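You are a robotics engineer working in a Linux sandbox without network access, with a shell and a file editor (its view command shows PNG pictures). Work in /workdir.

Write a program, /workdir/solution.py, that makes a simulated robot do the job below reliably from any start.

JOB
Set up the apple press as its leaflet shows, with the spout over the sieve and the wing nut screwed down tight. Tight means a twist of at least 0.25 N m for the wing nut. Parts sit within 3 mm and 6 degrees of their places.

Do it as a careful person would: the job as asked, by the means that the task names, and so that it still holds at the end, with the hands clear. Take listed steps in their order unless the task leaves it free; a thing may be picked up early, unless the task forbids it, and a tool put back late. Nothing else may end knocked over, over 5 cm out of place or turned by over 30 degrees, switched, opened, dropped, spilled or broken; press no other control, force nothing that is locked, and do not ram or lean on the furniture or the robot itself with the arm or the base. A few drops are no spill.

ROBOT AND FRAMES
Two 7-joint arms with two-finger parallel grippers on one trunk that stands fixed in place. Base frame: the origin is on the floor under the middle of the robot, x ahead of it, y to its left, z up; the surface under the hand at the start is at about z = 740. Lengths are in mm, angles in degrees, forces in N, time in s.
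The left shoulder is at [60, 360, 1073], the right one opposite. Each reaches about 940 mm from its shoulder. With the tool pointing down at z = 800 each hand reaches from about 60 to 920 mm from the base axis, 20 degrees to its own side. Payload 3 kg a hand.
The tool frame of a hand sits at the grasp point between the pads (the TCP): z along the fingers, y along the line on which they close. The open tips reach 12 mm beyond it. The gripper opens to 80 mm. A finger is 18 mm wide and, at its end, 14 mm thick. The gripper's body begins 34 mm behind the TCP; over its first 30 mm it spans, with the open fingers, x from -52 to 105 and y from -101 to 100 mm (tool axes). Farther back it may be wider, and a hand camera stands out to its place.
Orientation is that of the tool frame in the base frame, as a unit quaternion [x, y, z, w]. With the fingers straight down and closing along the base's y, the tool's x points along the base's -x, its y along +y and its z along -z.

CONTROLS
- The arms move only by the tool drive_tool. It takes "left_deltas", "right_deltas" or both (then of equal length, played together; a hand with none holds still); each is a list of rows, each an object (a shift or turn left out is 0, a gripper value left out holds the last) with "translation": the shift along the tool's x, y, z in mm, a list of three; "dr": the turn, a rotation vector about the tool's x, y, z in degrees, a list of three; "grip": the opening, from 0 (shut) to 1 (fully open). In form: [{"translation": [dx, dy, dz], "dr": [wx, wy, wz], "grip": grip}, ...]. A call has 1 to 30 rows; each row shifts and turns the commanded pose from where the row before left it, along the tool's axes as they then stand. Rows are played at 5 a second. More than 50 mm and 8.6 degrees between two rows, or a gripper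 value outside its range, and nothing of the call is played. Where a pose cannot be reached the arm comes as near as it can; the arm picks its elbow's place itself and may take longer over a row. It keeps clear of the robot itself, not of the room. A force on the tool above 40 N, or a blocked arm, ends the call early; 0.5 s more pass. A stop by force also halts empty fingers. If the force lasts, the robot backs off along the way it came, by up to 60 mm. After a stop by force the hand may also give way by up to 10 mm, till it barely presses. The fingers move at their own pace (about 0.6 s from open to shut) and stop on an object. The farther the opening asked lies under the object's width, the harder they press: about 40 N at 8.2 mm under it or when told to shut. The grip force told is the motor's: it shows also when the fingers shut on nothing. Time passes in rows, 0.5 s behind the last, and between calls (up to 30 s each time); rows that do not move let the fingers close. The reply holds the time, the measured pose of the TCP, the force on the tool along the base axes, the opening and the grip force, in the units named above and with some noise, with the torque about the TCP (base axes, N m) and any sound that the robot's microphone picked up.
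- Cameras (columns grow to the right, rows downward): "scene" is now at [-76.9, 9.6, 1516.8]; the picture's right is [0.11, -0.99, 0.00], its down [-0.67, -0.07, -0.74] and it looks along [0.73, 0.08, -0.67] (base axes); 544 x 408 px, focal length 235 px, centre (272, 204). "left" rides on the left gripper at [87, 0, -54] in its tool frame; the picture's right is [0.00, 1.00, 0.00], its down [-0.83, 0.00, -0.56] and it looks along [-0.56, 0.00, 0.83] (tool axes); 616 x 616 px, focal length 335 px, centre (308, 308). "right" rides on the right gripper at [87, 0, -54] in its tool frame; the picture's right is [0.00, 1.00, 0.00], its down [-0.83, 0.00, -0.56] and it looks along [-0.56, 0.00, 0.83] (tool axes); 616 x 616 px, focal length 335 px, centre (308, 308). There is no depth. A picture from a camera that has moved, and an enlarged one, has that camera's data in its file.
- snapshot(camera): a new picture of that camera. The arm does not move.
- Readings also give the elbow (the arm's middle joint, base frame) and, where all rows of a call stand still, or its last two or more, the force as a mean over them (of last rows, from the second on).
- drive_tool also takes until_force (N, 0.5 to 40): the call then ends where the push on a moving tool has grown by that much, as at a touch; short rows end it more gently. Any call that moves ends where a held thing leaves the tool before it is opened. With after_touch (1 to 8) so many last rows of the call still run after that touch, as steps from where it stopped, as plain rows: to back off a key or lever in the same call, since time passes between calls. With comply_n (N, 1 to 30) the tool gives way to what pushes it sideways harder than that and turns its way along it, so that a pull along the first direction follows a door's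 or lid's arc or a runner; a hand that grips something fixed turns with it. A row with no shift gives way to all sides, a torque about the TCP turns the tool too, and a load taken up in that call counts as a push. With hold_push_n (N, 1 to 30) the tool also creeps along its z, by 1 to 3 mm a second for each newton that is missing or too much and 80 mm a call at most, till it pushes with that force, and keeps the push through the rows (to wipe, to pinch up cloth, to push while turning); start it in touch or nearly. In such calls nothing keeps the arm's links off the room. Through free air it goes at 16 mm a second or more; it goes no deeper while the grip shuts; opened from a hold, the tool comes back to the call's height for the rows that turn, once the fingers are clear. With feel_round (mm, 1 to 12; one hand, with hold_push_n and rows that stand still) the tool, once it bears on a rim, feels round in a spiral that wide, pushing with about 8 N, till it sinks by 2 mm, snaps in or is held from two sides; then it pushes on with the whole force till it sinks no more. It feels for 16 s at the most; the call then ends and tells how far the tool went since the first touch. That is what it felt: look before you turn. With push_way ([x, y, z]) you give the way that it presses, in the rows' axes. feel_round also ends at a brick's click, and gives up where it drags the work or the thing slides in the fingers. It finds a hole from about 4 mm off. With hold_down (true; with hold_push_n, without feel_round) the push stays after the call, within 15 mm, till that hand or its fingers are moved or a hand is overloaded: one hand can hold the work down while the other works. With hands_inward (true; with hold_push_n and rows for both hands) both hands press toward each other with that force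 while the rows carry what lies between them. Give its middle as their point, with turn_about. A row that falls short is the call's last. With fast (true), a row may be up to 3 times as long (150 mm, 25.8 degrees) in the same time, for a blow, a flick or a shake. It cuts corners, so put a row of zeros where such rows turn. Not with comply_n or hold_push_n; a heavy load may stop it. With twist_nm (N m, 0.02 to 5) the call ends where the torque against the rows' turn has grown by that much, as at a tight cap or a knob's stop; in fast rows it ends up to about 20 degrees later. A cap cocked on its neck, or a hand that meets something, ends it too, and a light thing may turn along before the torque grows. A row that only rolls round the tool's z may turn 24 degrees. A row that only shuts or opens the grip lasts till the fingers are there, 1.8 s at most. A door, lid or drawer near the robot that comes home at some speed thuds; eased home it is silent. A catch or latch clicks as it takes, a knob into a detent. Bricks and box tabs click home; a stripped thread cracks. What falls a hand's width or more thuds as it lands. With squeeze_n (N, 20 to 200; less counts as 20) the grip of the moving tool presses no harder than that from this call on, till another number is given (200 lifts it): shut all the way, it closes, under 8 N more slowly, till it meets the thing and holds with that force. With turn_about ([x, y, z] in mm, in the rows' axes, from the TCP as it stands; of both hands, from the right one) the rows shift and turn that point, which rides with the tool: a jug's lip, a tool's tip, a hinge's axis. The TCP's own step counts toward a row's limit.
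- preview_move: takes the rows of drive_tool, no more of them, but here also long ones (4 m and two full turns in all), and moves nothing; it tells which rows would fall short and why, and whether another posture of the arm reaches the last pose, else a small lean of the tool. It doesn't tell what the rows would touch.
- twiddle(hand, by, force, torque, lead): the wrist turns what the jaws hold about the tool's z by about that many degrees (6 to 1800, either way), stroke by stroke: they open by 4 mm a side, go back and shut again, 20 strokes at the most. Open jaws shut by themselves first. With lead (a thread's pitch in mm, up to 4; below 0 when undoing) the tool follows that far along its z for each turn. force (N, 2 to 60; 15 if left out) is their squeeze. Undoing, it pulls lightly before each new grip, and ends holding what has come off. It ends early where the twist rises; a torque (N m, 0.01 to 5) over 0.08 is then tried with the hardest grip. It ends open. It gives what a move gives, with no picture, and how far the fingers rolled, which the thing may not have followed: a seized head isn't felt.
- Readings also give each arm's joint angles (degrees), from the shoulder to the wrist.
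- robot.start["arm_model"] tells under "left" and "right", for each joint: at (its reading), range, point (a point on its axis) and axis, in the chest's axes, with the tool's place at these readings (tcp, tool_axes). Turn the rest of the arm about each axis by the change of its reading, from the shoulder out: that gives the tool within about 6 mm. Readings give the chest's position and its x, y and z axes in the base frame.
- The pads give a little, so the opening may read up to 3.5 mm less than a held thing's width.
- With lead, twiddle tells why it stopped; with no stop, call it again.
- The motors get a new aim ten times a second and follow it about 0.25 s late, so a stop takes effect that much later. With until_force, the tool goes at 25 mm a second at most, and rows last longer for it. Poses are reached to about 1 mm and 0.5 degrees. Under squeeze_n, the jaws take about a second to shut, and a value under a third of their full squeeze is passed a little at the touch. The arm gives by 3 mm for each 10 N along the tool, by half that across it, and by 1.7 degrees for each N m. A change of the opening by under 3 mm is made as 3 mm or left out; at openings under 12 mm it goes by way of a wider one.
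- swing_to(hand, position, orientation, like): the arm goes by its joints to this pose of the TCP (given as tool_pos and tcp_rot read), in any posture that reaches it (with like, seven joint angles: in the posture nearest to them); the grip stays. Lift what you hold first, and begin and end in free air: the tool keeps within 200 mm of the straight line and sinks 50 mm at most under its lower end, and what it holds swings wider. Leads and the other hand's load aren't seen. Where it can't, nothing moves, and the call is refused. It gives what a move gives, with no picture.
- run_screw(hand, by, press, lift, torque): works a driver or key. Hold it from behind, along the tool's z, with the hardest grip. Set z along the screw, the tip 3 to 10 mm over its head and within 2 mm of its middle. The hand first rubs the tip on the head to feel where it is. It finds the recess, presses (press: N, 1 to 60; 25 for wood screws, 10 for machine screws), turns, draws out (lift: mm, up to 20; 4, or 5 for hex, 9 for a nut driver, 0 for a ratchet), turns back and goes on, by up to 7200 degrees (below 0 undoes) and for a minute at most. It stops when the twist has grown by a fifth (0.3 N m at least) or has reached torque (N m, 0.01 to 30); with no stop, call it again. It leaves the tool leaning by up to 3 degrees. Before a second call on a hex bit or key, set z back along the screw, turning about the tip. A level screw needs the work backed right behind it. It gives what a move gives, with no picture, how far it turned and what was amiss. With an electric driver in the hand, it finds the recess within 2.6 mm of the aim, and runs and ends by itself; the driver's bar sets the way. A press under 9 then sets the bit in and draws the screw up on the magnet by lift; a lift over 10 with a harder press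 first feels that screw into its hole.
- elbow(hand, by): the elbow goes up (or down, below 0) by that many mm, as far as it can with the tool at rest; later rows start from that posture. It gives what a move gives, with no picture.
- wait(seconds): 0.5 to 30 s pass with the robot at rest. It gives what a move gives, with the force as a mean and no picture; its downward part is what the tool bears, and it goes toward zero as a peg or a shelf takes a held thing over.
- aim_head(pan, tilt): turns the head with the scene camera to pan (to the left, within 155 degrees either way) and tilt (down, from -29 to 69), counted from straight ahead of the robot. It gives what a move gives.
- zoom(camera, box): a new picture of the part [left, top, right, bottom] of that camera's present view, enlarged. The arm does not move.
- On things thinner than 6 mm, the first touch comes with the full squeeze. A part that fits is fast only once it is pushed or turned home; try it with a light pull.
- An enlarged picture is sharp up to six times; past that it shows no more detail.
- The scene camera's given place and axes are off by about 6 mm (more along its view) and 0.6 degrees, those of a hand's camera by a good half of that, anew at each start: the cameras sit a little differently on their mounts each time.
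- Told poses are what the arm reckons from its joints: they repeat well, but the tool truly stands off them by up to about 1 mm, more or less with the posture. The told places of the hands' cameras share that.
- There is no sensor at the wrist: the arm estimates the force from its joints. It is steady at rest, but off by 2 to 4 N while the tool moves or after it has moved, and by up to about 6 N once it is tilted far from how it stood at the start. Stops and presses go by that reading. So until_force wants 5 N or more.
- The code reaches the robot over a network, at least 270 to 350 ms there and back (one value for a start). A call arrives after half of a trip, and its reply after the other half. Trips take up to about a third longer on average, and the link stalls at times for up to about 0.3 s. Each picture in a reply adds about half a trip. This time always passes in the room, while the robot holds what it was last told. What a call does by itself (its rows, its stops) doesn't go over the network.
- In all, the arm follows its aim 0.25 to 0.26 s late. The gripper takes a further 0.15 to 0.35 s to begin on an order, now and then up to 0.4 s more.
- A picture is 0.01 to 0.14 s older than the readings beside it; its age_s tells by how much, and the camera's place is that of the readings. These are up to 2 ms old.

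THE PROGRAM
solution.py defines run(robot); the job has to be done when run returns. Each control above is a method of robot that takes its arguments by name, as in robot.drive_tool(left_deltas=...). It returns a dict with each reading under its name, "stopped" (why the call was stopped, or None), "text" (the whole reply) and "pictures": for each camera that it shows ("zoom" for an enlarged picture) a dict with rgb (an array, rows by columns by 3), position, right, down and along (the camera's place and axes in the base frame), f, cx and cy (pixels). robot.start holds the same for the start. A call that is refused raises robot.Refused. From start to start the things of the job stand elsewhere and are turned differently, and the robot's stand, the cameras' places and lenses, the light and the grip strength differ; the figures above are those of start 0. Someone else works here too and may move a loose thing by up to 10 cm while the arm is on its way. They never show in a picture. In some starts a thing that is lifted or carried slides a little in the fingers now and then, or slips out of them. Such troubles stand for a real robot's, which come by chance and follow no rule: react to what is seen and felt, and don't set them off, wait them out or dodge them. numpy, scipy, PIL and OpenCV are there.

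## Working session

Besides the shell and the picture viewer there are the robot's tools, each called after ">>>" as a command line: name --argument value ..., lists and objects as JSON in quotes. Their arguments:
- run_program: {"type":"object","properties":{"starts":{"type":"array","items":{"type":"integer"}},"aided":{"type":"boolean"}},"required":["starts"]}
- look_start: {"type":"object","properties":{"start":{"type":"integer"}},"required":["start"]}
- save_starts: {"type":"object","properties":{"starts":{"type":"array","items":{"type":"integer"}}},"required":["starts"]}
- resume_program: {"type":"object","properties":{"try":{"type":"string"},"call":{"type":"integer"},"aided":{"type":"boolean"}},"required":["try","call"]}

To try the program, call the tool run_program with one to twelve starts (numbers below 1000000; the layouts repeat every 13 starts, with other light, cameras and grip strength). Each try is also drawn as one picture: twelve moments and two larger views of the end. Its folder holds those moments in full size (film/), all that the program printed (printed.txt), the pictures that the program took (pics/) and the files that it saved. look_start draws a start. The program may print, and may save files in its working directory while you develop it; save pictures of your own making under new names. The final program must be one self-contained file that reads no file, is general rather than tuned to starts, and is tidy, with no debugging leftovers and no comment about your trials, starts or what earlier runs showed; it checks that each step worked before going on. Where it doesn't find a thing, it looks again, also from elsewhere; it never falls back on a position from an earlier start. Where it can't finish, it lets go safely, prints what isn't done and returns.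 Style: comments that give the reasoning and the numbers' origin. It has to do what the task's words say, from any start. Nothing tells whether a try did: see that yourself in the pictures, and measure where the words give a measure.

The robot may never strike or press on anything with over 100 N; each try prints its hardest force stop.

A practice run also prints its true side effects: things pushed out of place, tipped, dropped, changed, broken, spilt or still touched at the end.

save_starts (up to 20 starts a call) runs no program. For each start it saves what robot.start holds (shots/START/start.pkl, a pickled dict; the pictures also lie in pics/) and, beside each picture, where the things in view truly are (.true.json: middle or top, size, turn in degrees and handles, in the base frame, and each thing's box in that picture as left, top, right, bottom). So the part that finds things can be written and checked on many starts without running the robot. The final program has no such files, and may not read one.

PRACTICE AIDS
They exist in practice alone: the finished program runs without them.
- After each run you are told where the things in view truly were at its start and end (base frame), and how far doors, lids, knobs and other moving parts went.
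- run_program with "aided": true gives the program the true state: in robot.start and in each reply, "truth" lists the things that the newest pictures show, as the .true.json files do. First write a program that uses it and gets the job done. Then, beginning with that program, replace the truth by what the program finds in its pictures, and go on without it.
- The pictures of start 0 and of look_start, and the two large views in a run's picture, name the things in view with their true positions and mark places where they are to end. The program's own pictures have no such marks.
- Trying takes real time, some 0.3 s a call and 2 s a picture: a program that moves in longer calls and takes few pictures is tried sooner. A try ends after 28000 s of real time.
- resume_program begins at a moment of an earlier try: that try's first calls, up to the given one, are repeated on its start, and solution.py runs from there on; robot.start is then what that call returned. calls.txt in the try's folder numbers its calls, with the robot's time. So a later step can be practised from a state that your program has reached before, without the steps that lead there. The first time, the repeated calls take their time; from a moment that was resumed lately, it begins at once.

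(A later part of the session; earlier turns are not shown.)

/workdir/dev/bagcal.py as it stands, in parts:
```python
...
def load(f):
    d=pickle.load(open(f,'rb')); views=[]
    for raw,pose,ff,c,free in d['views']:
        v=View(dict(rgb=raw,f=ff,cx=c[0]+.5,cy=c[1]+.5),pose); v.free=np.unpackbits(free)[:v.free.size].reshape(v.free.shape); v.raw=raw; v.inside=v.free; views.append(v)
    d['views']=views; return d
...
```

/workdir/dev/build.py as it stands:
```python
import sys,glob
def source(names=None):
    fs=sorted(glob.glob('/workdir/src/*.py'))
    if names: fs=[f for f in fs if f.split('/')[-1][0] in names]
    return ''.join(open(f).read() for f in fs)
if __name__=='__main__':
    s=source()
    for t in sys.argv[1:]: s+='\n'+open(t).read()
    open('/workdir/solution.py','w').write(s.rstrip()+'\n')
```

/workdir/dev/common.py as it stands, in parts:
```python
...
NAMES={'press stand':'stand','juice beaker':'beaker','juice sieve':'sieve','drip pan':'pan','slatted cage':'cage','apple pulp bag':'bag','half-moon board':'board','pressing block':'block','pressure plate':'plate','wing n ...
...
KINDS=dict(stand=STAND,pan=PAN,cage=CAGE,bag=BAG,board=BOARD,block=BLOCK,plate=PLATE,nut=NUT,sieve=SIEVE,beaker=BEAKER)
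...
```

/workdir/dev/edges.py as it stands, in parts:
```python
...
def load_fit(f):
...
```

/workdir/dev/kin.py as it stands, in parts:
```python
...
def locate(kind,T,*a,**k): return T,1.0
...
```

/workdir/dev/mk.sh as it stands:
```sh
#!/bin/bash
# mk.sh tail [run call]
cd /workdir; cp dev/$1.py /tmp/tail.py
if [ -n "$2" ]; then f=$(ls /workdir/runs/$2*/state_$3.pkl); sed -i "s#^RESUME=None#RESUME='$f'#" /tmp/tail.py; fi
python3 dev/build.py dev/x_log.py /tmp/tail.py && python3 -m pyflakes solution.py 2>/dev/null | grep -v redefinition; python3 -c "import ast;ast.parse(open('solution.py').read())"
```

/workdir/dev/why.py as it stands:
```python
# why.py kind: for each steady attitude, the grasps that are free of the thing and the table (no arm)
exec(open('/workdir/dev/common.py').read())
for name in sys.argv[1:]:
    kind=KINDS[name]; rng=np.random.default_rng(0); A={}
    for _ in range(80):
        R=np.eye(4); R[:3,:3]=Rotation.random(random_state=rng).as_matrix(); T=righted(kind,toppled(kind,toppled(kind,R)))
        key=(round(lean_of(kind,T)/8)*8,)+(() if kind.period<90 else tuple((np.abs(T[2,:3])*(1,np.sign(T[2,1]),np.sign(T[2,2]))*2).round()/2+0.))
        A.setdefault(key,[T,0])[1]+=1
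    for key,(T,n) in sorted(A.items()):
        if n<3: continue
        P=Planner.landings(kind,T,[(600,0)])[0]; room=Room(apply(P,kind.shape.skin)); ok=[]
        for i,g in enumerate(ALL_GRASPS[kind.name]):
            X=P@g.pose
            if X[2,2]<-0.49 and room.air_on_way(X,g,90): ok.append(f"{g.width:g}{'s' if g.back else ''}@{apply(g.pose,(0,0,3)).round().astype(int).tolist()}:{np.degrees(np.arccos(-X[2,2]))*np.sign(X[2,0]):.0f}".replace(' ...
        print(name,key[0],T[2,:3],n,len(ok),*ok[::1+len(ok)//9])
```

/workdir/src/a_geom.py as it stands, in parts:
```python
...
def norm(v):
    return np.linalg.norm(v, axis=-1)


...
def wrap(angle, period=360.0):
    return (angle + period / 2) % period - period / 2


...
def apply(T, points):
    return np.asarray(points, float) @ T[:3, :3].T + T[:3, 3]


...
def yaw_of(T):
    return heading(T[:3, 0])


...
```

```bash
cd /workdir && sed -n 1,25p dev/edges.py; cat > dev/t_loc.py <<'E'
# approach locate against the truth: t_loc.py runs kinds
__name__='x'; exec(open('/workdir/dev/edges.py').read())
for name in sys.argv[2:]:
  kind=KINDS[name]; R=[]
  for run in sorted(glob.glob(f'/workdir/runs/{sys.argv[1]}*')):
    for f in sorted(glob.glob(run+f'/fits/*_{name}.pkl')):
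        d=pickle.load(open(f,'rb'))
        if d['frame'] is not None or not os.path.exists(f.rsplit('_',1)[0]+'_truth.pkl') or d['T'][2,3]>760 or int(f.split('/')[-1][:4])<45: continue
        d,v,o=load_fit(f); X,share=locate(kind,d['T'],[v],6,6,o); m=apply(X,kind.shape.middle)
        tr=[t for t in pickle.load(open(f.rsplit('_',1)[0]+'_truth.pkl','rb')) if NAMES.get(t['name'])==name]
        if not tr: continue
        tr=min(tr,key=lambda t:norm(m-t['centre'])); e=m-tr['centre']; yaw=wrap(yaw_of(X)-tr['yaw']+(90 if name=='pan' else 0),kind.period) if name in('pan','bag','board','block') else 0
        R.append(np.r_[e,yaw,share])
        if name=='pan' or norm(e[:2])>1.5 or abs(yaw)>2: print(f"{run[14:]}:{f.split('/')[-1][:4]} {share:.2f} {e.round(1)} yaw {yaw:.1f}")
  r=np.array(R); print(name,len(r),'median',np.median(np.abs(r),0),'p90',np.percentile(np.abs(r),90,0),'min share',r[:,4].min())
E
sed -i '1a import os' dev/t_loc.py; OMP_NUM_THREADS=1 python3 dev/t_loc.py '0[23]4' pan beaker sieve cage bag board block plate nut
```

```text
# per edge group: how often it is found, and its offsets along its two face normals.  edges.py kind
import sys; sys.path.insert(0,'/workdir/dev')
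import build
_src=build.source()
build.source=lambda names=None:_src.replace("        self.edges = np.vstack([self.edges, rows])\n","        self.edges = np.vstack([self.edges, rows]); GROUP.update({r.tobytes():(id(self),len(GROUP)) for r in rows})\n").replace("EX, EY, EZ = np.eye(3)","EX, EY, EZ = np.eye(3); GROUP={}")
exec(open('/workdir/dev/common.py').read())
ALLK={k.name:k for k in (STAND,)+PARTS}
def load_fit(f):
    d=pickle.load(open(f,'rb')); run=f.split('/fits')[0]
    calls=[int(l.split()[0]) for l in open(run+'/log.txt') if ' snapshot ' in l or ' zoom ' in l]
    pf=sorted((p for p in glob.glob(run+'/pics/*.png') if '/000_' not in p),key=lambda p:int(p.split('/')[-1].split('_')[0]))[calls.index(d['pic']):]
    rgb=np.array(Image.open(pf[0]).convert('RGB'))
    import re
    op=[float(re.search(r' o=([-\d.]+)',l)[1]) for l in open(run+'/log.txt') if re.match(r' *\d+ t=',l) and int(l.split()[0])<d['pic']][-1]
    mount=CAMERA if d['frame'] is None else inv(d['frame'])@d['pose']
    v=hand_view(dict(rgb=rgb,f=d['f'],cx=d['centre'][0]+.5,cy=d['centre'][1]+.5),d['pose']@inv(mount),mount,op); v.raw=rgb
    return d,v,[(ALLK[n].shape,P) for n,P in d['others']]
def samples(name):
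    kind=KINDS[name]; out=[]
    for f in sorted(glob.glob(f'/workdir/runs/0[23]*/fits/*_{name}.pkl')):
        d=pickle.load(open(f,'rb'))
        if d['share']>0.45 and abs((d['X']@inv(kind.rest))[2,3]-740)<1.2 and lean_of(kind,d['X'])<2 and d['pic']:
            d,v,o=load_fit(f); X=d['X']@inv(kind.rest); out.append(([v],flat_pose(X[0,3],X[1,3],740,yaw_of(X))@kind.rest,o))
    out=out[::1+len(out)//60]
    CAL=pickle.load(open('/workdir/dev/cal.pkl','rb'))
024_start14:0078 0.82 [ 0.1 -0.6  0.2] yaw -0.0
024_start43:0078 0.87 [-0.1 -0.4  0.2] yaw -0.2
024_start43:0103 0.82 [-0.1 -0.4  0.4] yaw 0.1
024_start46:0110 0.85 [ 0.6 -1.   0.2] yaw 0.1
024_start46:0124 0.77 [ 1.4 -0.4  0.3] yaw 0.3
024_start46:0136 0.79 [ 1.  -0.6  0.6] yaw 0.3
024_start46:0149 0.85 [ 0.7 -0.2  0.3] yaw 0.1
024_start46:0160 0.81 [ 0.9 -0.3  0.4] yaw 0.0
024_start46:0210 0.78 [ 0.9 -1.  -0. ] yaw -0.5
034_start26:0102 0.82 [-0.6 -1.   0.1] yaw -0.3
034_start27:0103 0.86 [ 1.2 -0.4  0.2] yaw 0.0
034_start28:0082 0.77 [-0.2 -1.5  0. ] yaw -0.1
034_start30:0078 0.69 [ 0.4 -0.1  0.1] yaw -0.4
034_start32:0138 0.84 [1.3 0.1 0.1] yaw 0.4
034_start33:0089 0.87 [-1.  -0.2  0.2] yaw 0.2
034_start34:0080 0.75 [-0.6 -0.5  0.1] yaw -0.3
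034_start35:0081 0.81 [1.  0.8 0.2] yaw -0.1
034_start35:0092 0.76 [-1.2 -0.1  0.2] yaw -0.5
034_start35:0094 0.79 [-1.7 -0.2  0.1] yaw -0.5
pan 19 median [0.92 0.39 0.16 0.19 0.81] p90 [1.31 1.   0.37 0.45 0.86] min share 0.694372501985714
034_start26:0047 0.93 [ 1.6  0.2 -0. ] yaw 0.0
034_start26:0061 0.91 [1.6 0.1 0.1] yaw 0.0
034_start27:0046 0.85 [ 1.7 -0.8  0. ] yaw 0.0
beaker 22 median [0.47 0.34 0.04 0.   0.88] p90 [1.57 0.78 0.23 0.   0.92] min share 0.7094098768665464
034_start26:0064 0.88 [ 1.  -1.4  0.5] yaw 0.0
sieve 12 median [0.67 0.31 0.51 0.   0.87] p90 [1.14 0.86 0.55 0.   0.9 ] min share 0.6993389942769873
cage 16 median [0.26 0.59 0.02 0.   0.89] p90 [0.61 1.07 0.1  0.   0.94] min share 0.7782932819728742
024_start46:0365 0.97 [ 1.5 -0.9  0. ] yaw 0.3
034_start28:0313 0.93 [-0.5  1.5  0. ] yaw 0.1
034_start28:0332 0.94 [-0.5  1.7  0. ] yaw 0.1
034_start32:0187 0.95 [ 2.  -0.1 -0. ] yaw -0.1
034_start35:0162 0.97 [0.8 1.6 0. ] yaw 0.2
bag 24 median [0.32 0.37 0.01 0.26 0.97] p90 [1.15 1.31 0.02 0.41 0.97] min share 0.9309299299122943
024_start43:0194 0.90 [-0.5  1.6 -0.1] yaw -0.1
034_start26:0189 0.95 [ 2.6 -0.5  0. ] yaw -0.1
034_start26:0200 0.89 [ 0.8 -1.5  0. ] yaw -0.5
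034_start34:0170 0.95 [ 0.5  1.8 -0.1] yaw 0.3
board 22 median [0.46 0.51 0.05 0.28 0.93] p90 [0.77 1.51 0.09 0.43 0.97] min share 0.8810289654520236
024_start14:0244 0.94 [1.5 0.6 0. ] yaw -0.2
034_start26:0283 0.94 [ 1.  -1.1  0. ] yaw 0.5
034_start26:0307 0.94 [1.6 0.1 0. ] yaw 0.1
034_start27:0292 0.91 [ 0.3 -1.7  0. ] yaw 0.3
034_start32:0102 0.04 [ -6.8 150.   -0. ] yaw 21.0
034_start32:0119 0.22 [-15.7 169.3   0. ] yaw -2.3
block 58 median [0.44 0.48 0.03 0.26 0.94] p90 [1.   1.09 0.06 0.51 0.95] min share 0.036756106776737164
024_start43:0311 0.87 [ 1.6  1.2 -0. ] yaw 0.0
plate 8 median [0.61 0.31 0.03 0.   0.87] p90 [1.13 0.85 0.06 0.   0.88] min share 0.7698049355927677
024_start14:0294 0.84 [1.9 0.3 0. ] yaw 0.0
nut 8 median [0.39 0.37 0.01 0.   0.83] p90 [1.54 0.95 0.02 0.   0.85] min share 0.7091741667718655
```

```bash
cd /workdir && bash dev/mk.sh x_run && rm -rf /tmp/src_036 && cp -r src /tmp/src_036
```

```text
(no output)
```

>>> run_program --starts '[35,28,32,30]' --aided true

```text
start 35: the program ran to its end; ended at 1099 s after 455 calls; force stops 0; side effects: none; picture: runs/036_start35/film.png
truly, at the start (base frame, mm): press stand middle [594.0, 63.0, 873.0], turned -96.0 degrees; juice beaker middle [555.0, 370.0, 765.0], turned -180.0 degrees; juice sieve middle [481.0, 217.0, 753.0], turned 142.0 degrees; drip pan middle [694.0, 269.0, 751.0], turned -91.0 degrees; slatted cage middle [755.0, -123.0, 780.0], turned 84.0 degrees; apple pulp bag middle [638.0, 501.0, 776.0], turned 148.0 degrees; half-moon board middle [639.0, -340.0, 756.0], turned -87.0 degrees; apple pulp bag middle [769.0, 431.0, 776.0], turned 112.0 degrees; half-moon board middle [842.0, -261.0, 756.0], turned 34.0 degrees; pressing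 block middle [613.0, -239.0, 750.0], turned 153.0 degrees; pressing block middle [720.0, -459.0, 750.0], turned -155.0 degrees; pressing block middle [635.0, -110.0, 750.0], turned -84.0 degrees; pressing block middle [527.0, -148.0, 750.0], turned 156.0 degrees; pressure plate middle [553.0, -343.0, 750.0], turned -93.0 degrees; wing nut middle [530.0, 495.0, 755.0], turned -84.0 degrees
truly, at the end (base frame, mm): press stand middle [594.0, 63.0, 873.0], turned -96.0 degrees; juice beaker middle [521.0, 70.0, 783.0], turned 169.0 degrees; juice sieve middle [522.0, 71.0, 803.0], turned 92.0 degrees; drip pan middle [612.0, 61.0, 831.0], turned -96.0 degrees; slatted cage middle [624.0, 60.0, 863.0], turned 103.0 degrees; apple pulp bag middle [597.0, 61.0, 859.0], turned 87.0 degrees; half-moon board middle [652.0, 56.0, 911.0], turned -96.0 degrees; half-moon board middle [597.0, 62.0, 911.0], turned 83.0 degrees; pressing block middle [627.0, 82.0, 937.0], turned -6.0 degrees; pressing block middle [648.0, 57.0, 957.0], turned -96.0 degrees; pressing block middle [602.0, 62.0, 957.0], turned -96.0 degrees; pressing block middle [621.0, 36.0, 937.0], turned -6.0 degrees; pressure plate middle [624.0, 59.0, 977.0], turned -53.0 degrees; wing nut middle [624.0, 60.0, 1007.0], turned -97.0 degrees
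The press is set up and the nut is tight.

start 28: the program ran to its end; ended at 1385 s after 569 calls; force stops 0; side effects: none; picture: runs/036_start28/film.png
truly, at the start (base frame, mm): press stand middle [594.0, 8.0, 873.0], turned -92.0 degrees; juice beaker middle [496.0, 167.0, 765.0], turned -99.0 degrees; juice sieve middle [535.0, 293.0, 753.0], turned -80.0 degrees; drip pan middle [678.0, 230.0, 751.0], turned -91.0 degrees; slatted cage middle [747.0, -192.0, 780.0], turned -64.0 degrees; apple pulp bag middle [674.0, 384.0, 776.0], turned -72.0 degrees; half-moon board middle [747.0, -500.0, 756.0], turned 62.0 degrees; apple pulp bag middle [823.0, 362.0, 776.0], turned -76.0 degrees; half-moon board middle [681.0, -343.0, 756.0], turned -164.0 degrees; pressing block middle [552.0, -148.0, 750.0], turned 180.0 degrees; pressing block middle [510.0, -394.0, 750.0], turned -27.0 degrees; pressing block middle [522.0, -237.0, 750.0], turned 51.0 degrees; pressing block middle [553.0, -316.0, 750.0], turned 6.0 degrees; pressure plate middle [556.0, -522.0, 750.0], turned 84.0 degrees; wing nut middle [513.0, 447.0, 755.0], turned 115.0 degrees
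truly, at the end (base frame, mm): press stand middle [594.0, 8.0, 873.0], turned -92.0 degrees; juice beaker middle [521.0, 10.0, 783.0], turned -131.0 degrees; juice sieve middle [521.0, 10.0, 803.0], turned 174.0 degrees; drip pan middle [612.0, 7.0, 831.0], turned -91.0 degrees; slatted cage middle [625.0, 7.0, 863.0], turned -56.0 degrees; apple pulp bag middle [597.0, 9.0, 859.0], turned 86.0 degrees; half-moon board middle [596.0, 7.0, 911.0], turned 89.0 degrees; half-moon board middle [651.0, 6.0, 911.0], turned -92.0 degrees; pressing block middle [600.0, 8.0, 957.0], turned -91.0 degrees; pressing block middle [646.0, 8.0, 957.0], turned 86.0 degrees; pressing block middle [623.0, -14.0, 937.0], turned 0.0 degrees; pressing block middle [624.0, 31.0, 937.0], turned 179.0 degrees; pressure plate middle [624.0, 7.0, 977.0], turned 128.0 degrees; wing nut middle [624.0, 8.0, 1007.0], turned 121.0 degrees
Looking again: a drip pan slipped out of the fingers.
Looking again: a half-moon board slipped out of the fingers.
Looking again: a wing nut slipped out of the fingers.
Looking again: a wing nut does not seem to be in its place.
The press is set up and the nut is tight.

start 32: the program ran to its end; ended at 1636 s after 568 calls; force stops 0; side effects: press nut on the floor; picture: runs/036_start32/film.png
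truly, at the start (base frame, mm): press stand middle [595.0, 104.0, 873.0], turned -88.0 degrees; juice beaker middle [516.0, 264.0, 765.0], turned -101.0 degrees; juice sieve middle [827.0, 326.0, 753.0], turned 124.0 degrees; drip pan middle [666.0, 341.0, 751.0], turned -99.0 degrees; slatted cage middle [740.0, -86.0, 780.0], turned -166.0 degrees; apple pulp bag middle [717.0, 511.0, 776.0], turned 134.0 degrees; half-moon board middle [637.0, -245.0, 756.0], turned -95.0 degrees; apple pulp bag middle [958.0, 343.0, 776.0], turned 2.0 degrees; half-moon board middle [696.0, -429.0, 756.0], turned -147.0 degrees; pressing block middle [790.0, 81.0, 750.0], turned -24.0 degrees; pressing block middle [533.0, -253.0, 750.0], turned -166.0 degrees; pressing block middle [620.0, -111.0, 750.0], turned -69.0 degrees; pressing block middle [759.0, -255.0, 750.0], turned 169.0 degrees; pressure plate middle [513.0, -346.0, 750.0], turned 137.0 degrees; wing nut middle [526.0, 383.0, 755.0], turned -83.0 degrees
truly, at the end (base frame, mm): press stand middle [595.0, 104.0, 873.0], turned -88.0 degrees; juice beaker middle [522.0, 102.0, 783.0], turned -130.0 degrees; juice sieve middle [521.0, 103.0, 803.0], turned 123.0 degrees; drip pan middle [614.0, 104.0, 831.0], turned -88.0 degrees; slatted cage middle [625.0, 105.0, 863.0], turned -107.0 degrees; apple pulp bag middle [598.0, 105.0, 859.0], turned 91.0 degrees; half-moon board middle [598.0, 103.0, 911.0], turned 92.0 degrees; half-moon board middle [652.0, 105.0, 911.0], turned -89.0 degrees; pressing block middle [648.0, 105.0, 957.0], turned -88.0 degrees; pressing block middle [624.0, 128.0, 937.0], turned 1.0 degrees; pressing block middle [603.0, 103.0, 957.0], turned -88.0 degrees; pressing block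 middle [627.0, 82.0, 937.0], turned -179.0 degrees; pressure plate middle [625.0, 104.0, 977.0], turned -116.0 degrees; wing nut middle [-244.0, -451.0, 20.0], turned -26.0 degrees
Looking again: a sieve slipped out of the fingers.
Looking again: a wing nut slipped out of the fingers.
Looking again: a wing nut was not found.
Looking again: a wing nut was not found.
Looking again: a wing nut was not found.
Looking again: a wing nut was not found.
Giving up: a wing nut was not found. Not done: placing a wing nut, tightening the nut.

start 30: the program ran to its end; ended at 904 s after 393 calls; force stops 0; side effects: none; picture: runs/036_start30/film.png
truly, at the start (base frame, mm): press stand middle [655.0, 90.0, 873.0], turned -90.0 degrees; juice beaker middle [564.0, 260.0, 765.0], turned 38.0 degrees; juice sieve middle [564.0, 358.0, 753.0], turned 175.0 degrees; drip pan middle [723.0, 329.0, 751.0], turned -94.0 degrees; slatted cage middle [742.0, -99.0, 780.0], turned -96.0 degrees; apple pulp bag middle [682.0, 553.0, 776.0], turned -127.0 degrees; half-moon board middle [703.0, -240.0, 756.0], turned 134.0 degrees; apple pulp bag middle [896.0, 482.0, 776.0], turned -177.0 degrees; half-moon board middle [828.0, -296.0, 756.0], turned -77.0 degrees; pressing block middle [577.0, -49.0, 750.0], turned -8.0 degrees; pressing block middle [815.0, 38.0, 750.0], turned -83.0 degrees; pressing block middle [565.0, -158.0, 750.0], turned -51.0 degrees; pressing block middle [555.0, -341.0, 750.0], turned 125.0 degrees; pressure plate middle [706.0, -352.0, 750.0], turned -90.0 degrees; wing nut middle [563.0, 514.0, 755.0], turned -130.0 degrees
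truly, at the end (base frame, mm): press stand middle [655.0, 90.0, 873.0], turned -90.0 degrees; juice beaker middle [582.0, 90.0, 783.0], turned 53.0 degrees; juice sieve middle [582.0, 90.0, 803.0], turned 176.0 degrees; drip pan middle [673.0, 89.0, 831.0], turned -90.0 degrees; slatted cage middle [686.0, 90.0, 863.0], turned -54.0 degrees; apple pulp bag middle [657.0, 88.0, 859.0], turned 90.0 degrees; half-moon board middle [658.0, 89.0, 911.0], turned 90.0 degrees; half-moon board middle [713.0, 88.0, 911.0], turned -90.0 degrees; pressing block middle [708.0, 89.0, 957.0], turned 89.0 degrees; pressing block middle [663.0, 89.0, 957.0], turned -90.0 degrees; pressing block middle [685.0, 65.0, 937.0], turned 180.0 degrees; pressing block middle [686.0, 110.0, 937.0], turned 0.0 degrees; pressure plate middle [685.0, 89.0, 977.0], turned -46.0 degrees; wing nut middle [685.0, 90.0, 1007.0], turned -105.0 degrees
The press is set up and the nut is tight.
```

```bash
cd /workdir && python3 dev/lg.py 036_start32 380 9999 0 | cut -c1-200 | head -70
```

```text
# 036_start32
380 == put [602.51 103.67 947.34] -88.5
 verdict block True [-1.4 -0.7 0.7] 0.0 0.5
389 == take pressure plate right g3 cost=0.1 from [ 513.13 -346.7 740. ] yaw -165 to [625.5 104.29 967.34] yaw -58 cpu=106
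396 == put [625.5 104.29 967.34] -58.5
 406 fit plate share=0.52 d=[ 0.43 -0.11 -0.02 -0. -0. 0. ] at=[625.93 104.17 967.33] yaw=-58.5 tilt=0.0
 verdict pressure plate True [ 0. 0.6 -0.7] 0.0 2.0
406 == take wing nut left g16 cost=0.6 from [545.16 385.75 754.97] yaw 97 to [625.02 105.25 997.13] yaw 167 cpu=109
415 == put [625.02 105.25 997.13] 166.6
416 TROUBLE put a wing nut slipped out of the fingers
416 == recover
416 == search wing nut
425 !! fallen wing nut 0 (array([528.2 ,128.57,845.53]),21) 0.3 8s
425 !! fallen wing nut 45.0 (array([534.36,132.77,838.79]),89) 0.32 13s
425 !! find_at wing nut False
452 !! fallen wing nut 0 (array([520.18,78.95,816.36]),37) 0.31 9s
452 !! fallen wing nut 45.0 (array([535.87,123.1 ,849.59]),70) 0.39 15s
452 !! find_at wing nut False
452 TROUBLE search a wing nut was not found
452 == recover
452 == search wing nut
481 !! fallen wing nut 0 (array([519.62,79.45,816.58]),37) 0.32 8s
481 !! fallen wing nut 45.0 (array([531.27,102.75,862.58]),86) 0.35 16s
481 !! find_at wing nut False
481 TROUBLE search a wing nut was not found
481 == recover
481 == search wing nut
509 !! fallen wing nut 0 (array([544.2 ,97.93,862.6 ]),28) 0.33 9s
509 !! fallen wing nut 45.0 (array([534.15,107.01,860.09]),52) 0.34 16s
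509 !! find_at wing nut False
509 TROUBLE search a wing nut was not found
509 == recover
509 == search wing nut
538 !! fallen wing nut 0 (array([541.81,86.79,845.28]),31) 0.38 8s
538 !! fallen wing nut 45.0 (array([531.09,97.05,867.28]),45) 0.34 15s
538 !! find_at wing nut False
538 TROUBLE search a wing nut was not found
538 == recover
538 == search wing nut
566 !! fallen wing nut 0 (array([542.13,116.1 ,846.34]),24) 0.36 8s
566 !! fallen wing nut 45.0 (array([529.24,102.73,871.54]),53) 0.33 15s
566 !! find_at wing nut False
566 TROUBLE search a wing nut was not found
568 == end cpu 258
```

View /workdir/runs/036_start32/film.png

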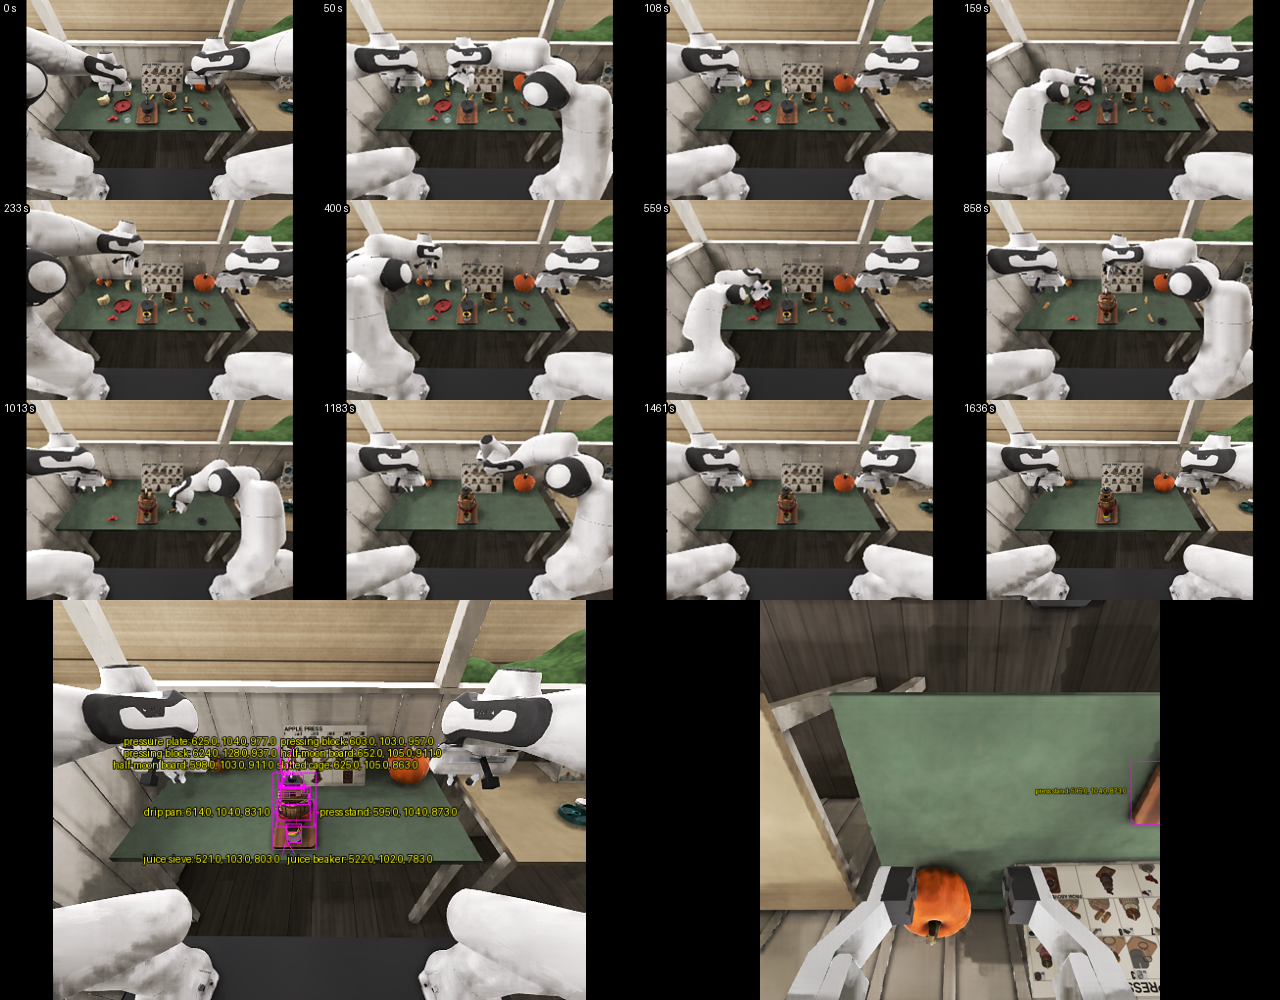

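```bash
cd /workdir && python3 dev/lg.py 036_start32 404 418 3 | cut -c1-250; grep -n "slipped\|TROUBLE" runs/036_start28/log.txt; python3 dev/lg.py 036_start28 0 9999 0 | grep -B3 -A8 TROUBLE | cut -c1-200
```

```text
# 036_start32
 404 t=1072 r n=2 p=[624.7,105.5,990.0] F=[-1.4,0.1,0.7] M=[-0.16,-0.08,0.2] o=39.6 g=0.1 q7=-70.9 q=[37.9,40.3,7.4]
 405 t=1076 r n=3 u p=[624.6,105.2,1057.4] F=[-0.4,1.2,-0.4] M=[-0.27,0.02,0.12] o=39.6 g=0.1 q7=-73.1 q=[38.3,38.7,7.8]
 err [-0.1 -0.3 -0.6 -0.1 0.1 -0. ]
 406 fit plate share=0.52 d=[ 0.43 -0.11 -0.02 -0. -0. 0. ] at=[625.93 104.17 967.33] yaw=-58.5 tilt=0.0
 406 fit plate share=0.73 d=[ 0.05 0.24 -0.69 -2.03 -0.14 0.02] at=[625.55 104.53 966.66] yaw=-58.4 tilt=2.0
 406 fit plate share=0.71 d=[-0.39 0.34 -0.67 -2.03 -0.09 0.02] at=[625.54 104.51 966.66] yaw=-58.4 tilt=2.0
 verdict pressure plate True [ 0. 0.6 -0.7] 0.0 2.0
406 == take wing nut left g16 cost=0.6 from [545.16 385.75 754.97] yaw 97 to [625.02 105.25 997.13] yaw 167 cpu=109
 407 t=1083 r n=19 p=[452.1,-400.3,1110.9] F=[-1.3,1.2,-0.7] M=[-0.4,-0.16,0.14] o=39.6 g=0.0 q7=-0.6 q=[7.8,-29.4,-12.1]
 err [ 2.1 -0.3 0.9 0.2 0.1 0.1]
 408 t=1085 swing r n=0 {'hand': 'right','position': [452.1,-400.3,1110.9],'orientation': [-0.001,1.0,0.002,-0.001],'like': [-8.623881236233089,-28.710127036143906,2.3899017717964233,141.33711810459815,1.477262436949031,67.4966516
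 409 t=1089 l n=16 p=[522.6,351.2,847.8] F=[1.9,-1.5,0.0] M=[0.04,0.15,-0.04] o=37.3 g=0.1 q7=-71.7 q=[14.4,10.7,-11.9]
 err [ 0.6 0.2 -0.3 -0.1 -0. -0.1]
 410 fit nut share=0.88 d=[-0.15 -0.14 -0. -0. -0. 0.02] at=[545.01 385.61 754.97] yaw=97.4 tilt=90.0
 411 t=1094 l n=3 u p=[521.1,351.2,762.1] F=[0.8,-1.3,0.4] M=[0.01,0.02,-0.12] o=37.3 g=0.0 q7=-62.6 q=[16.5,25.8,-15.1]
 err [-0.8 0.3 0. 0.4 -0.1 -0. ]
 412 t=1095 l n=1 u p=[522.2,351.1,758.1] F=[0.2,-1.7,0.6] M=[0.04,-0.08,-0.12] o=37.3 g=0.1 q7=-63.1 q=[15.9,26.6,-14.6]
 err [ 0.3 0.2 0. -0.1 -0. -0.1]
 413 t=1097 l n=1 p=[522.0,351.1,757.9] F=[-0.1,-1.5,0.6] M=[0.03,-0.1,-0.11] o=26.9 g=41.0 q7=-63.0 q=[16.0,26.6,-14.7]
 414 fit nut share=0.92 d=[-0.08 0.11 0.1 -0.27 -0.03 0.44] at=[545.12 385.46 754.6 ] yaw=97.0 tilt=90.0
 415 t=1099 l n=1 {'until_force': 14.0} p=[522.3,351.3,788.1] F=[0.7,-0.6,-3.8] M=[-0.11,-0.11,-0.21] o=26.9 g=41.2 q7=-65.8 q=[14.4,21.0,-12.9]
 err [ 0.3 0.2 0.2 -0.1 0.1 0.2]
415 == put [625.02 105.25 997.13] 166.6
 416 t=1104 l n=26 p=[592.5,222.5,1017.4] F=[-0.1,-1.4,-0.3] M=[0.06,-0.11,-0.3] o=0.0 g=29.3 q7=-67.3 q=[5.2,27.2,2.0] STOP17 the held thing left t 
416 TROUBLE put a wing nut slipped out of the fingers
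416 == recover
416 == search wing nut
 417 t=1106 l n=9 p=[552.8,338.7,1034.8] F=[1.4,-2.5,-1.3] M=[0.35,0.0,-0.09] o=0.0 g=29.9 q7=-69.0 q=[5.9,-6.0,-1.6] ['sound heard: thud,thud']
 err [ 0.1 0.1 0.7 0.1 -0.3 -0.1]
166:TROUBLE put a drip pan slipped out of the fingers
454:TROUBLE put a half-moon board slipped out of the fingers
756:TROUBLE take a wing nut slipped out of the fingers
879:TROUBLE advance a wing nut does not seem to be in its place
 verdict sieve True [-0.2 -0.3 0.3] -0.0 0.2
79 == take drip pan right g3 cost=2.6 from [688.87 229.27 739.95] yaw 178 to [623.87 6.77 819.98] yaw 178 cpu=20
87 == put [623.87 6.77 819.98] 178.4
88 TROUBLE put a drip pan slipped out of the fingers
88 == recover
88 == search drip pan
98 !! fallen drip pan 0 (array([654.28,152.81,761.79]),8) 0.74 7s
98 !! find_at drip pan (array([654.28,152.81,761.79]),8)
111 !! confirm drip pan (array([654.22,152.78,761.13]),8,array([-0.02,0.13,0.99])) truth ([654.0,153.0,761.0],8)
111 !! verdict drip pan False [ -37.4 -146. -70.3] -5.0 7.6
111 == inspect
 verdict sieve True [0.1 0.1 1.7] 0.0 0.6
--
 verdict half-moon board True [-0.7 0.3 0.2] 0.2 1.1
227 == take half-moon board right g4 cost=1.2 from [ 672.88 -317.69 740.02] yaw -165 to [623.87 6.77 895.18] yaw -92 cpu=53
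234 == put [623.87 6.77 895.18] -91.6
235 TROUBLE put a half-moon board slipped out of the fingers
235 == recover
235 == search half-moon board
243 !! find_at half-moon board (array([ 659.54,-270.03,756.01]),0)
256 !! confirm half-moon board (array([ 659.6 ,-270.27,756.03]),0,array([0.,0.,1.])) truth ([660.0,-270.0,756.0],0)
256 !! verdict half-moon board False [ 275.9 16.5 -155.1] -49.9 0.0
256 == inspect
 verdict sieve True [ 0.4 -0.2 1.6] 0.0 0.3
 verdict drip pan True [ 0.2 1.3 -0.1] 0.5 0.2
--
364 == put [623.87 6.77 967.18] -106.6
 verdict pressure plate True [ 0.5 -0. -0.9] 0.0 0.7
374 == take wing nut left g9 cost=0.5 from [495. 438.81 755.01] yaw -65 to [623.71 7.56 997.21] yaw -47 cpu=79
382 TROUBLE take a wing nut slipped out of the fingers
382 == recover
382 == search wing nut
391 !! find_at wing nut (array([518.53,435.71,755.99]),16)
404 !! confirm wing nut (array([518.51,435.82,754.98]),16,array([-0.27,-0.96,0. ])) truth ([519.0,436.0,755.0],90)
404 !! verdict wing nut False [-117. 425.2 -262.2] -70.7 89.9
404 == inspect
 verdict sieve True [ 0.4 -0. 1.8] 0.0 0.2
 verdict drip pan True [ 0.3 1.2 -0. ] 0.5 0.3
--
424 == put [623.71 7.56 997.21] -16.6
 446 fit nut share=0.46 d=[ 2.3 1.35 -0.07 -0.15 0.13 0.07] at=[626.01 8.92 997.15] yaw=-16.5 tilt=0.2
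446 !! verdict wing nut False [2.1 1.3 1.2] -15.3 0.2
446 TROUBLE advance a wing nut does not seem to be in its place
446 == recover
446 == search wing nut
455 !! fallen wing nut 0 (array([ 626.97,12.32,1011.64]),8) 0.3 9s
455 !! find_at wing nut (array([ 623.6 ,7.63,1016.93]),89)
468 !! confirm wing nut (array([ 623.59,7.44,1017.01]),90,array([ 0. ,-0.01,1. ])) truth ([624.0,8.0,1017.0],0)
 verdict wing nut True [-0.1 -0.1 -0.2] 160.7 0.4
468 == inspect
 verdict sieve True [ 0.3 -0. 1.5] -0.0 0.6
```

```bash
cd /workdir && cat dev/slides.py | head -40; for d in runs/0[123]*; do [ -f $d/log.txt ] && grep -H "slipped" $d/log.txt | sed 's/log.txt:TROUBLE//' ; done; sed -n 410,420p runs/036_start32/calls.txt | cut -c1-250
```

```text
# true centre of the held thing in the tool's frame, at each in-hand picture
__name__='x'; exec(open('/workdir/dev/edges.py').read())
for run in sorted(glob.glob(f'/workdir/runs/{sys.argv[1]}*')):
    last=None; s=''
    for f in sorted(glob.glob(run+'/fits/*_*.pkl')):
        if 'truth' in f or f.endswith('b.pkl'): continue
        d=pickle.load(open(f,'rb'))
        if d['frame'] is None: 
            last=None; continue
        name=f.split('_')[-1][:-4]; kind=KINDS[name]; n=f.split('/')[-1][:4]; m=apply(d['T'],kind.shape.middle)
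        tr=[t for t in pickle.load(open(f"{run}/fits/{n}_truth.pkl",'rb')) if NAMES.get(t['name'])==name]
        if not tr: continue
        t=min(tr,key=lambda t:norm(t['centre']-m)); c=apply(inv(d['frame']),t['centre'])
        if last is None: last=c,t['tilt']
        elif norm(c-last[0])>2 or abs(t['tilt']-last[1])>2: s+=f" {n}{name}{(c-last[0]).round(1)}t{t['tilt']}"
    print(run[14:],s)
runs/024_start43/ take a drip pan slipped out of the fingers
runs/024_start45/ put a beaker slipped out of the fingers
runs/024_start46/ put a drip pan slipped out of the fingers
runs/034_start26/ put a block slipped out of the fingers
runs/034_start28/ put a pulp bag slipped out of the fingers
runs/034_start32/ put a beaker slipped out of the fingers
runs/034_start32/ put a pulp bag slipped out of the fingers
runs/034_start32/ take a pulp bag slipped out of the fingers
runs/034_start32/ take a pulp bag slipped out of the fingers
runs/034_start32/ take a pulp bag slipped out of the fingers
runs/034_start32/ take a pulp bag slipped out of the fingers
runs/036_start28/ put a drip pan slipped out of the fingers
runs/036_start28/ put a half-moon board slipped out of the fingers
runs/036_start28/ take a wing nut slipped out of the fingers
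runs/036_start32/ put a sieve slipped out of the fingers
runs/036_start32/ put a wing nut slipped out of the fingers
410 1089.6 s snapshot
411 1094.2 s drive_tool
412 1095.3 s drive_tool
413 1096.6 s drive_tool
414 1096.9 s snapshot
415 1099.2 s drive_tool
416 1103.5 s drive_tool
417 1106.1 s drive_tool
418 1106.5 s snapshot
419 1110.0 s drive_tool
420 1110.4 s snapshot
```

```bash
cd /workdir && export OMP_NUM_THREADS=1; timeout 500 python3 dev/why.py nut plate board sieve beaker bag block cage pan | cut -c1-330
```

```text
nut 8 [ 0.18 -0.98 -0.  ] 42 12 27@[31,0,27]:-20 27@[31,0,27]:11 27@[31,0,27]:35 27@[31,0,27]:-25 27@[31,0,27]:6 27@[31,0,27]:25
nut 16 [-0.21 -0.98  0.  ] 14 12 27@[-31,0,27]:-27 27@[-31,0,27]:5 27@[-31,0,27]:24 27@[-31,0,27]:-19 27@[-31,0,27]:12 27@[-31,0,27]:37
nut 48 [-0.01 -0.68 -0.73] 4 0
nut 88 [ 0.02 -0.01  1.  ] 18 19 30s@[0,0,12]:-16 30s@[0,0,22]:-31 30s@[0,0,22]:14 7.2s@[-31,0,27]:-16 7.2s@[31,0,27]:-31 7.2s@[31,0,27]:14 7.2s@[31,0,27]:59
plate 0 [ 0.02 -0.02  1.  ] 43 7 30@[0,0,21]:-29 30@[0,0,20]:-14 30@[0,0,18]:1 30@[0,0,20]:16 30@[0,0,21]:26 30@[0,0,21]:36 30@[0,0,22]:46
plate 176 [-0.01 -0.02 -1.  ] 37 6 76s@[0,0,2]:-1 76s@[0,0,2]:14 76s@[0,0,2]:29 76s@[0,0,2]:44 76s@[0,0,2]:-31 76s@[0,0,2]:-16
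board 0 [ 0.   -0.01  1.  ] 37 64 16@[-24,29,29]:-30 16@[-24,29,27]:-15 16@[0,29,26]:1 16@[0,29,27]:15 16@[24,29,28]:25 16@[24,29,29]:35 68@[0,29,29]:44 16s@[-24,29,25]:-1
board 88 [-0.07 -1.   -0.  ] 11 14 14s@[-44,10,7]:-41 14s@[-44,10,7]:-11 14s@[-44,10,7]:19 14s@[44,10,7]:-11 14s@[44,10,7]:19 14s@[44,10,7]:49 68s@[0,24,26]:-16
board 88 [-0.    1.   -0.03] 5 6 14s@[0,48,7]:-2 68s@[0,24,26]:2 68s@[0,24,26]:17 68s@[0,34,26]:-13 68s@[0,34,26]:2 68s@[0,34,26]:17
board 128 [-0.01 -0.75 -0.67] 4 0
board 136 [ 0.   -0.74 -0.67] 7 0
board 144 [ 0.    0.64 -0.77] 7 0
board 176 [-0.    0.04 -1.  ] 6 10 48s@[-25,25,7]:-3 48s@[-25,25,7]:30 48s@[-25,25,7]:60 48s@[25,25,7]:-3 48s@[25,25,7]:-30
sieve 0 [ 0.02 -0.02  1.  ] 19 13 58@[0,0,27]:-29 58@[0,0,28]:1 58@[0,0,28]:26 58@[0,0,26]:46 58s@[0,0,22]:-16 58s@[0,0,22]:14 58s@[0,0,22]:44
sieve 72 [ 0.09 -0.95  0.3 ] 42 0
sieve 176 [-0.01 -0.02 -1.  ] 19 7 47s@[0,0,3]:-1 47s@[0,0,3]:14 47s@[0,0,3]:29 47s@[0,0,3]:44 47s@[0,0,3]:59 47s@[0,0,3]:-31 47s@[0,0,3]:-16
beaker 0 [ 0.02 -0.02  1.  ] 19 18 56@[0,0,42]:-39 56@[0,0,44]:1 56@[0,0,42]:36 56s@[0,0,25]:-1 56s@[0,0,35]:-16 56s@[0,0,35]:29
beaker 88 [ 0.46  0.89 -0.  ] 57 0
beaker 176 [ 0.01  0.   -1.  ] 4 10 56s@[0,0,15]:0 56s@[0,0,15]:30 56s@[0,0,15]:60 56s@[0,0,15]:-15 56s@[0,0,25]:15
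bag 0 [ 0. -0.  1.] 14 84 48@[-27,26,71]:-40 48@[-27,26,69]:-15 48@[-23,26,70]:25 48@[23,26,71]:-40 48@[23,26,67]:-0 48@[27,26,70]:25 41.5@[-32,-5,63]:15 41.5@[32,-6,62]:-28 48s@[25,26,58]:15
bag 88 [ 0.11 -0.99 -0.  ] 43 18 41.5@[-32,-6,61]:-48 41.5@[32,-6,61]:48 72s@[-33,16,36]:-6 72s@[0,26,36]:-6 72s@[33,16,36]:-21 72s@[33,16,36]:24
bag 88 [ 0.02  1.   -0.  ] 19 16 72s@[-33,16,36]:16 72s@[-33,16,36]:46 72s@[0,26,36]:-14 72s@[0,26,36]:16 72s@[0,38,36]:-29 72s@[0,38,36]:1 72s@[0,38,36]:31 72s@[33,16,36]:-29
bag 176 [ 0.01 -0.02 -1.  ] 4 12 48s@[-25,26,14]:1 48s@[-25,26,14]:30 48s@[-25,26,14]:60 48s@[-25,26,14]:-15 48s@[25,26,14]:15 48s@[25,26,14]:-30
block 0 [ 0.   -0.02  1.  ] 78 34 20@[-32,0,15]:-30 20@[-32,0,15]:25 20@[-26,0,14]:-15 20@[-26,0,15]:35 20@[0,0,12]:1 20@[0,0,16]:45 20@[26,0,14]:15 20@[32,0,14]:-15 20@[32,0,15]:35
cage 0 [ 0.02 -0.01  1.  ] 31 11 8@[59,-2,76]:41 8@[59,2,76]:43 8s@[59,0,74]:-46 8s@[59,0,74]:-16 8s@[59,0,74]:14 8s@[59,0,74]:44
cage 88 [0.82 0.57 0.  ] 49 0
pan 0 [ 0.02 -0.02  1.  ] 44 89 3.3@[26,71,15]:-1 3.3@[0,75,19]:39 3.3@[-26,71,15]:1 3.3@[-71,26,19]:40 3.3@[-71,-26,15]:1 3.3@[-26,-71,19]:41 3.3@[0,-75,15]:-1 3.3@[26,-71,19]:39 3.3s@[0,75,14]:14
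pan 88 [-0.66 -0.75  0.  ] 4 0
pan 176 [-0.01 -0.02 -1.  ] 26 3 24s@[89,0,7]:-1 24s@[89,0,7]:14 24s@[89,0,7]:-16
```

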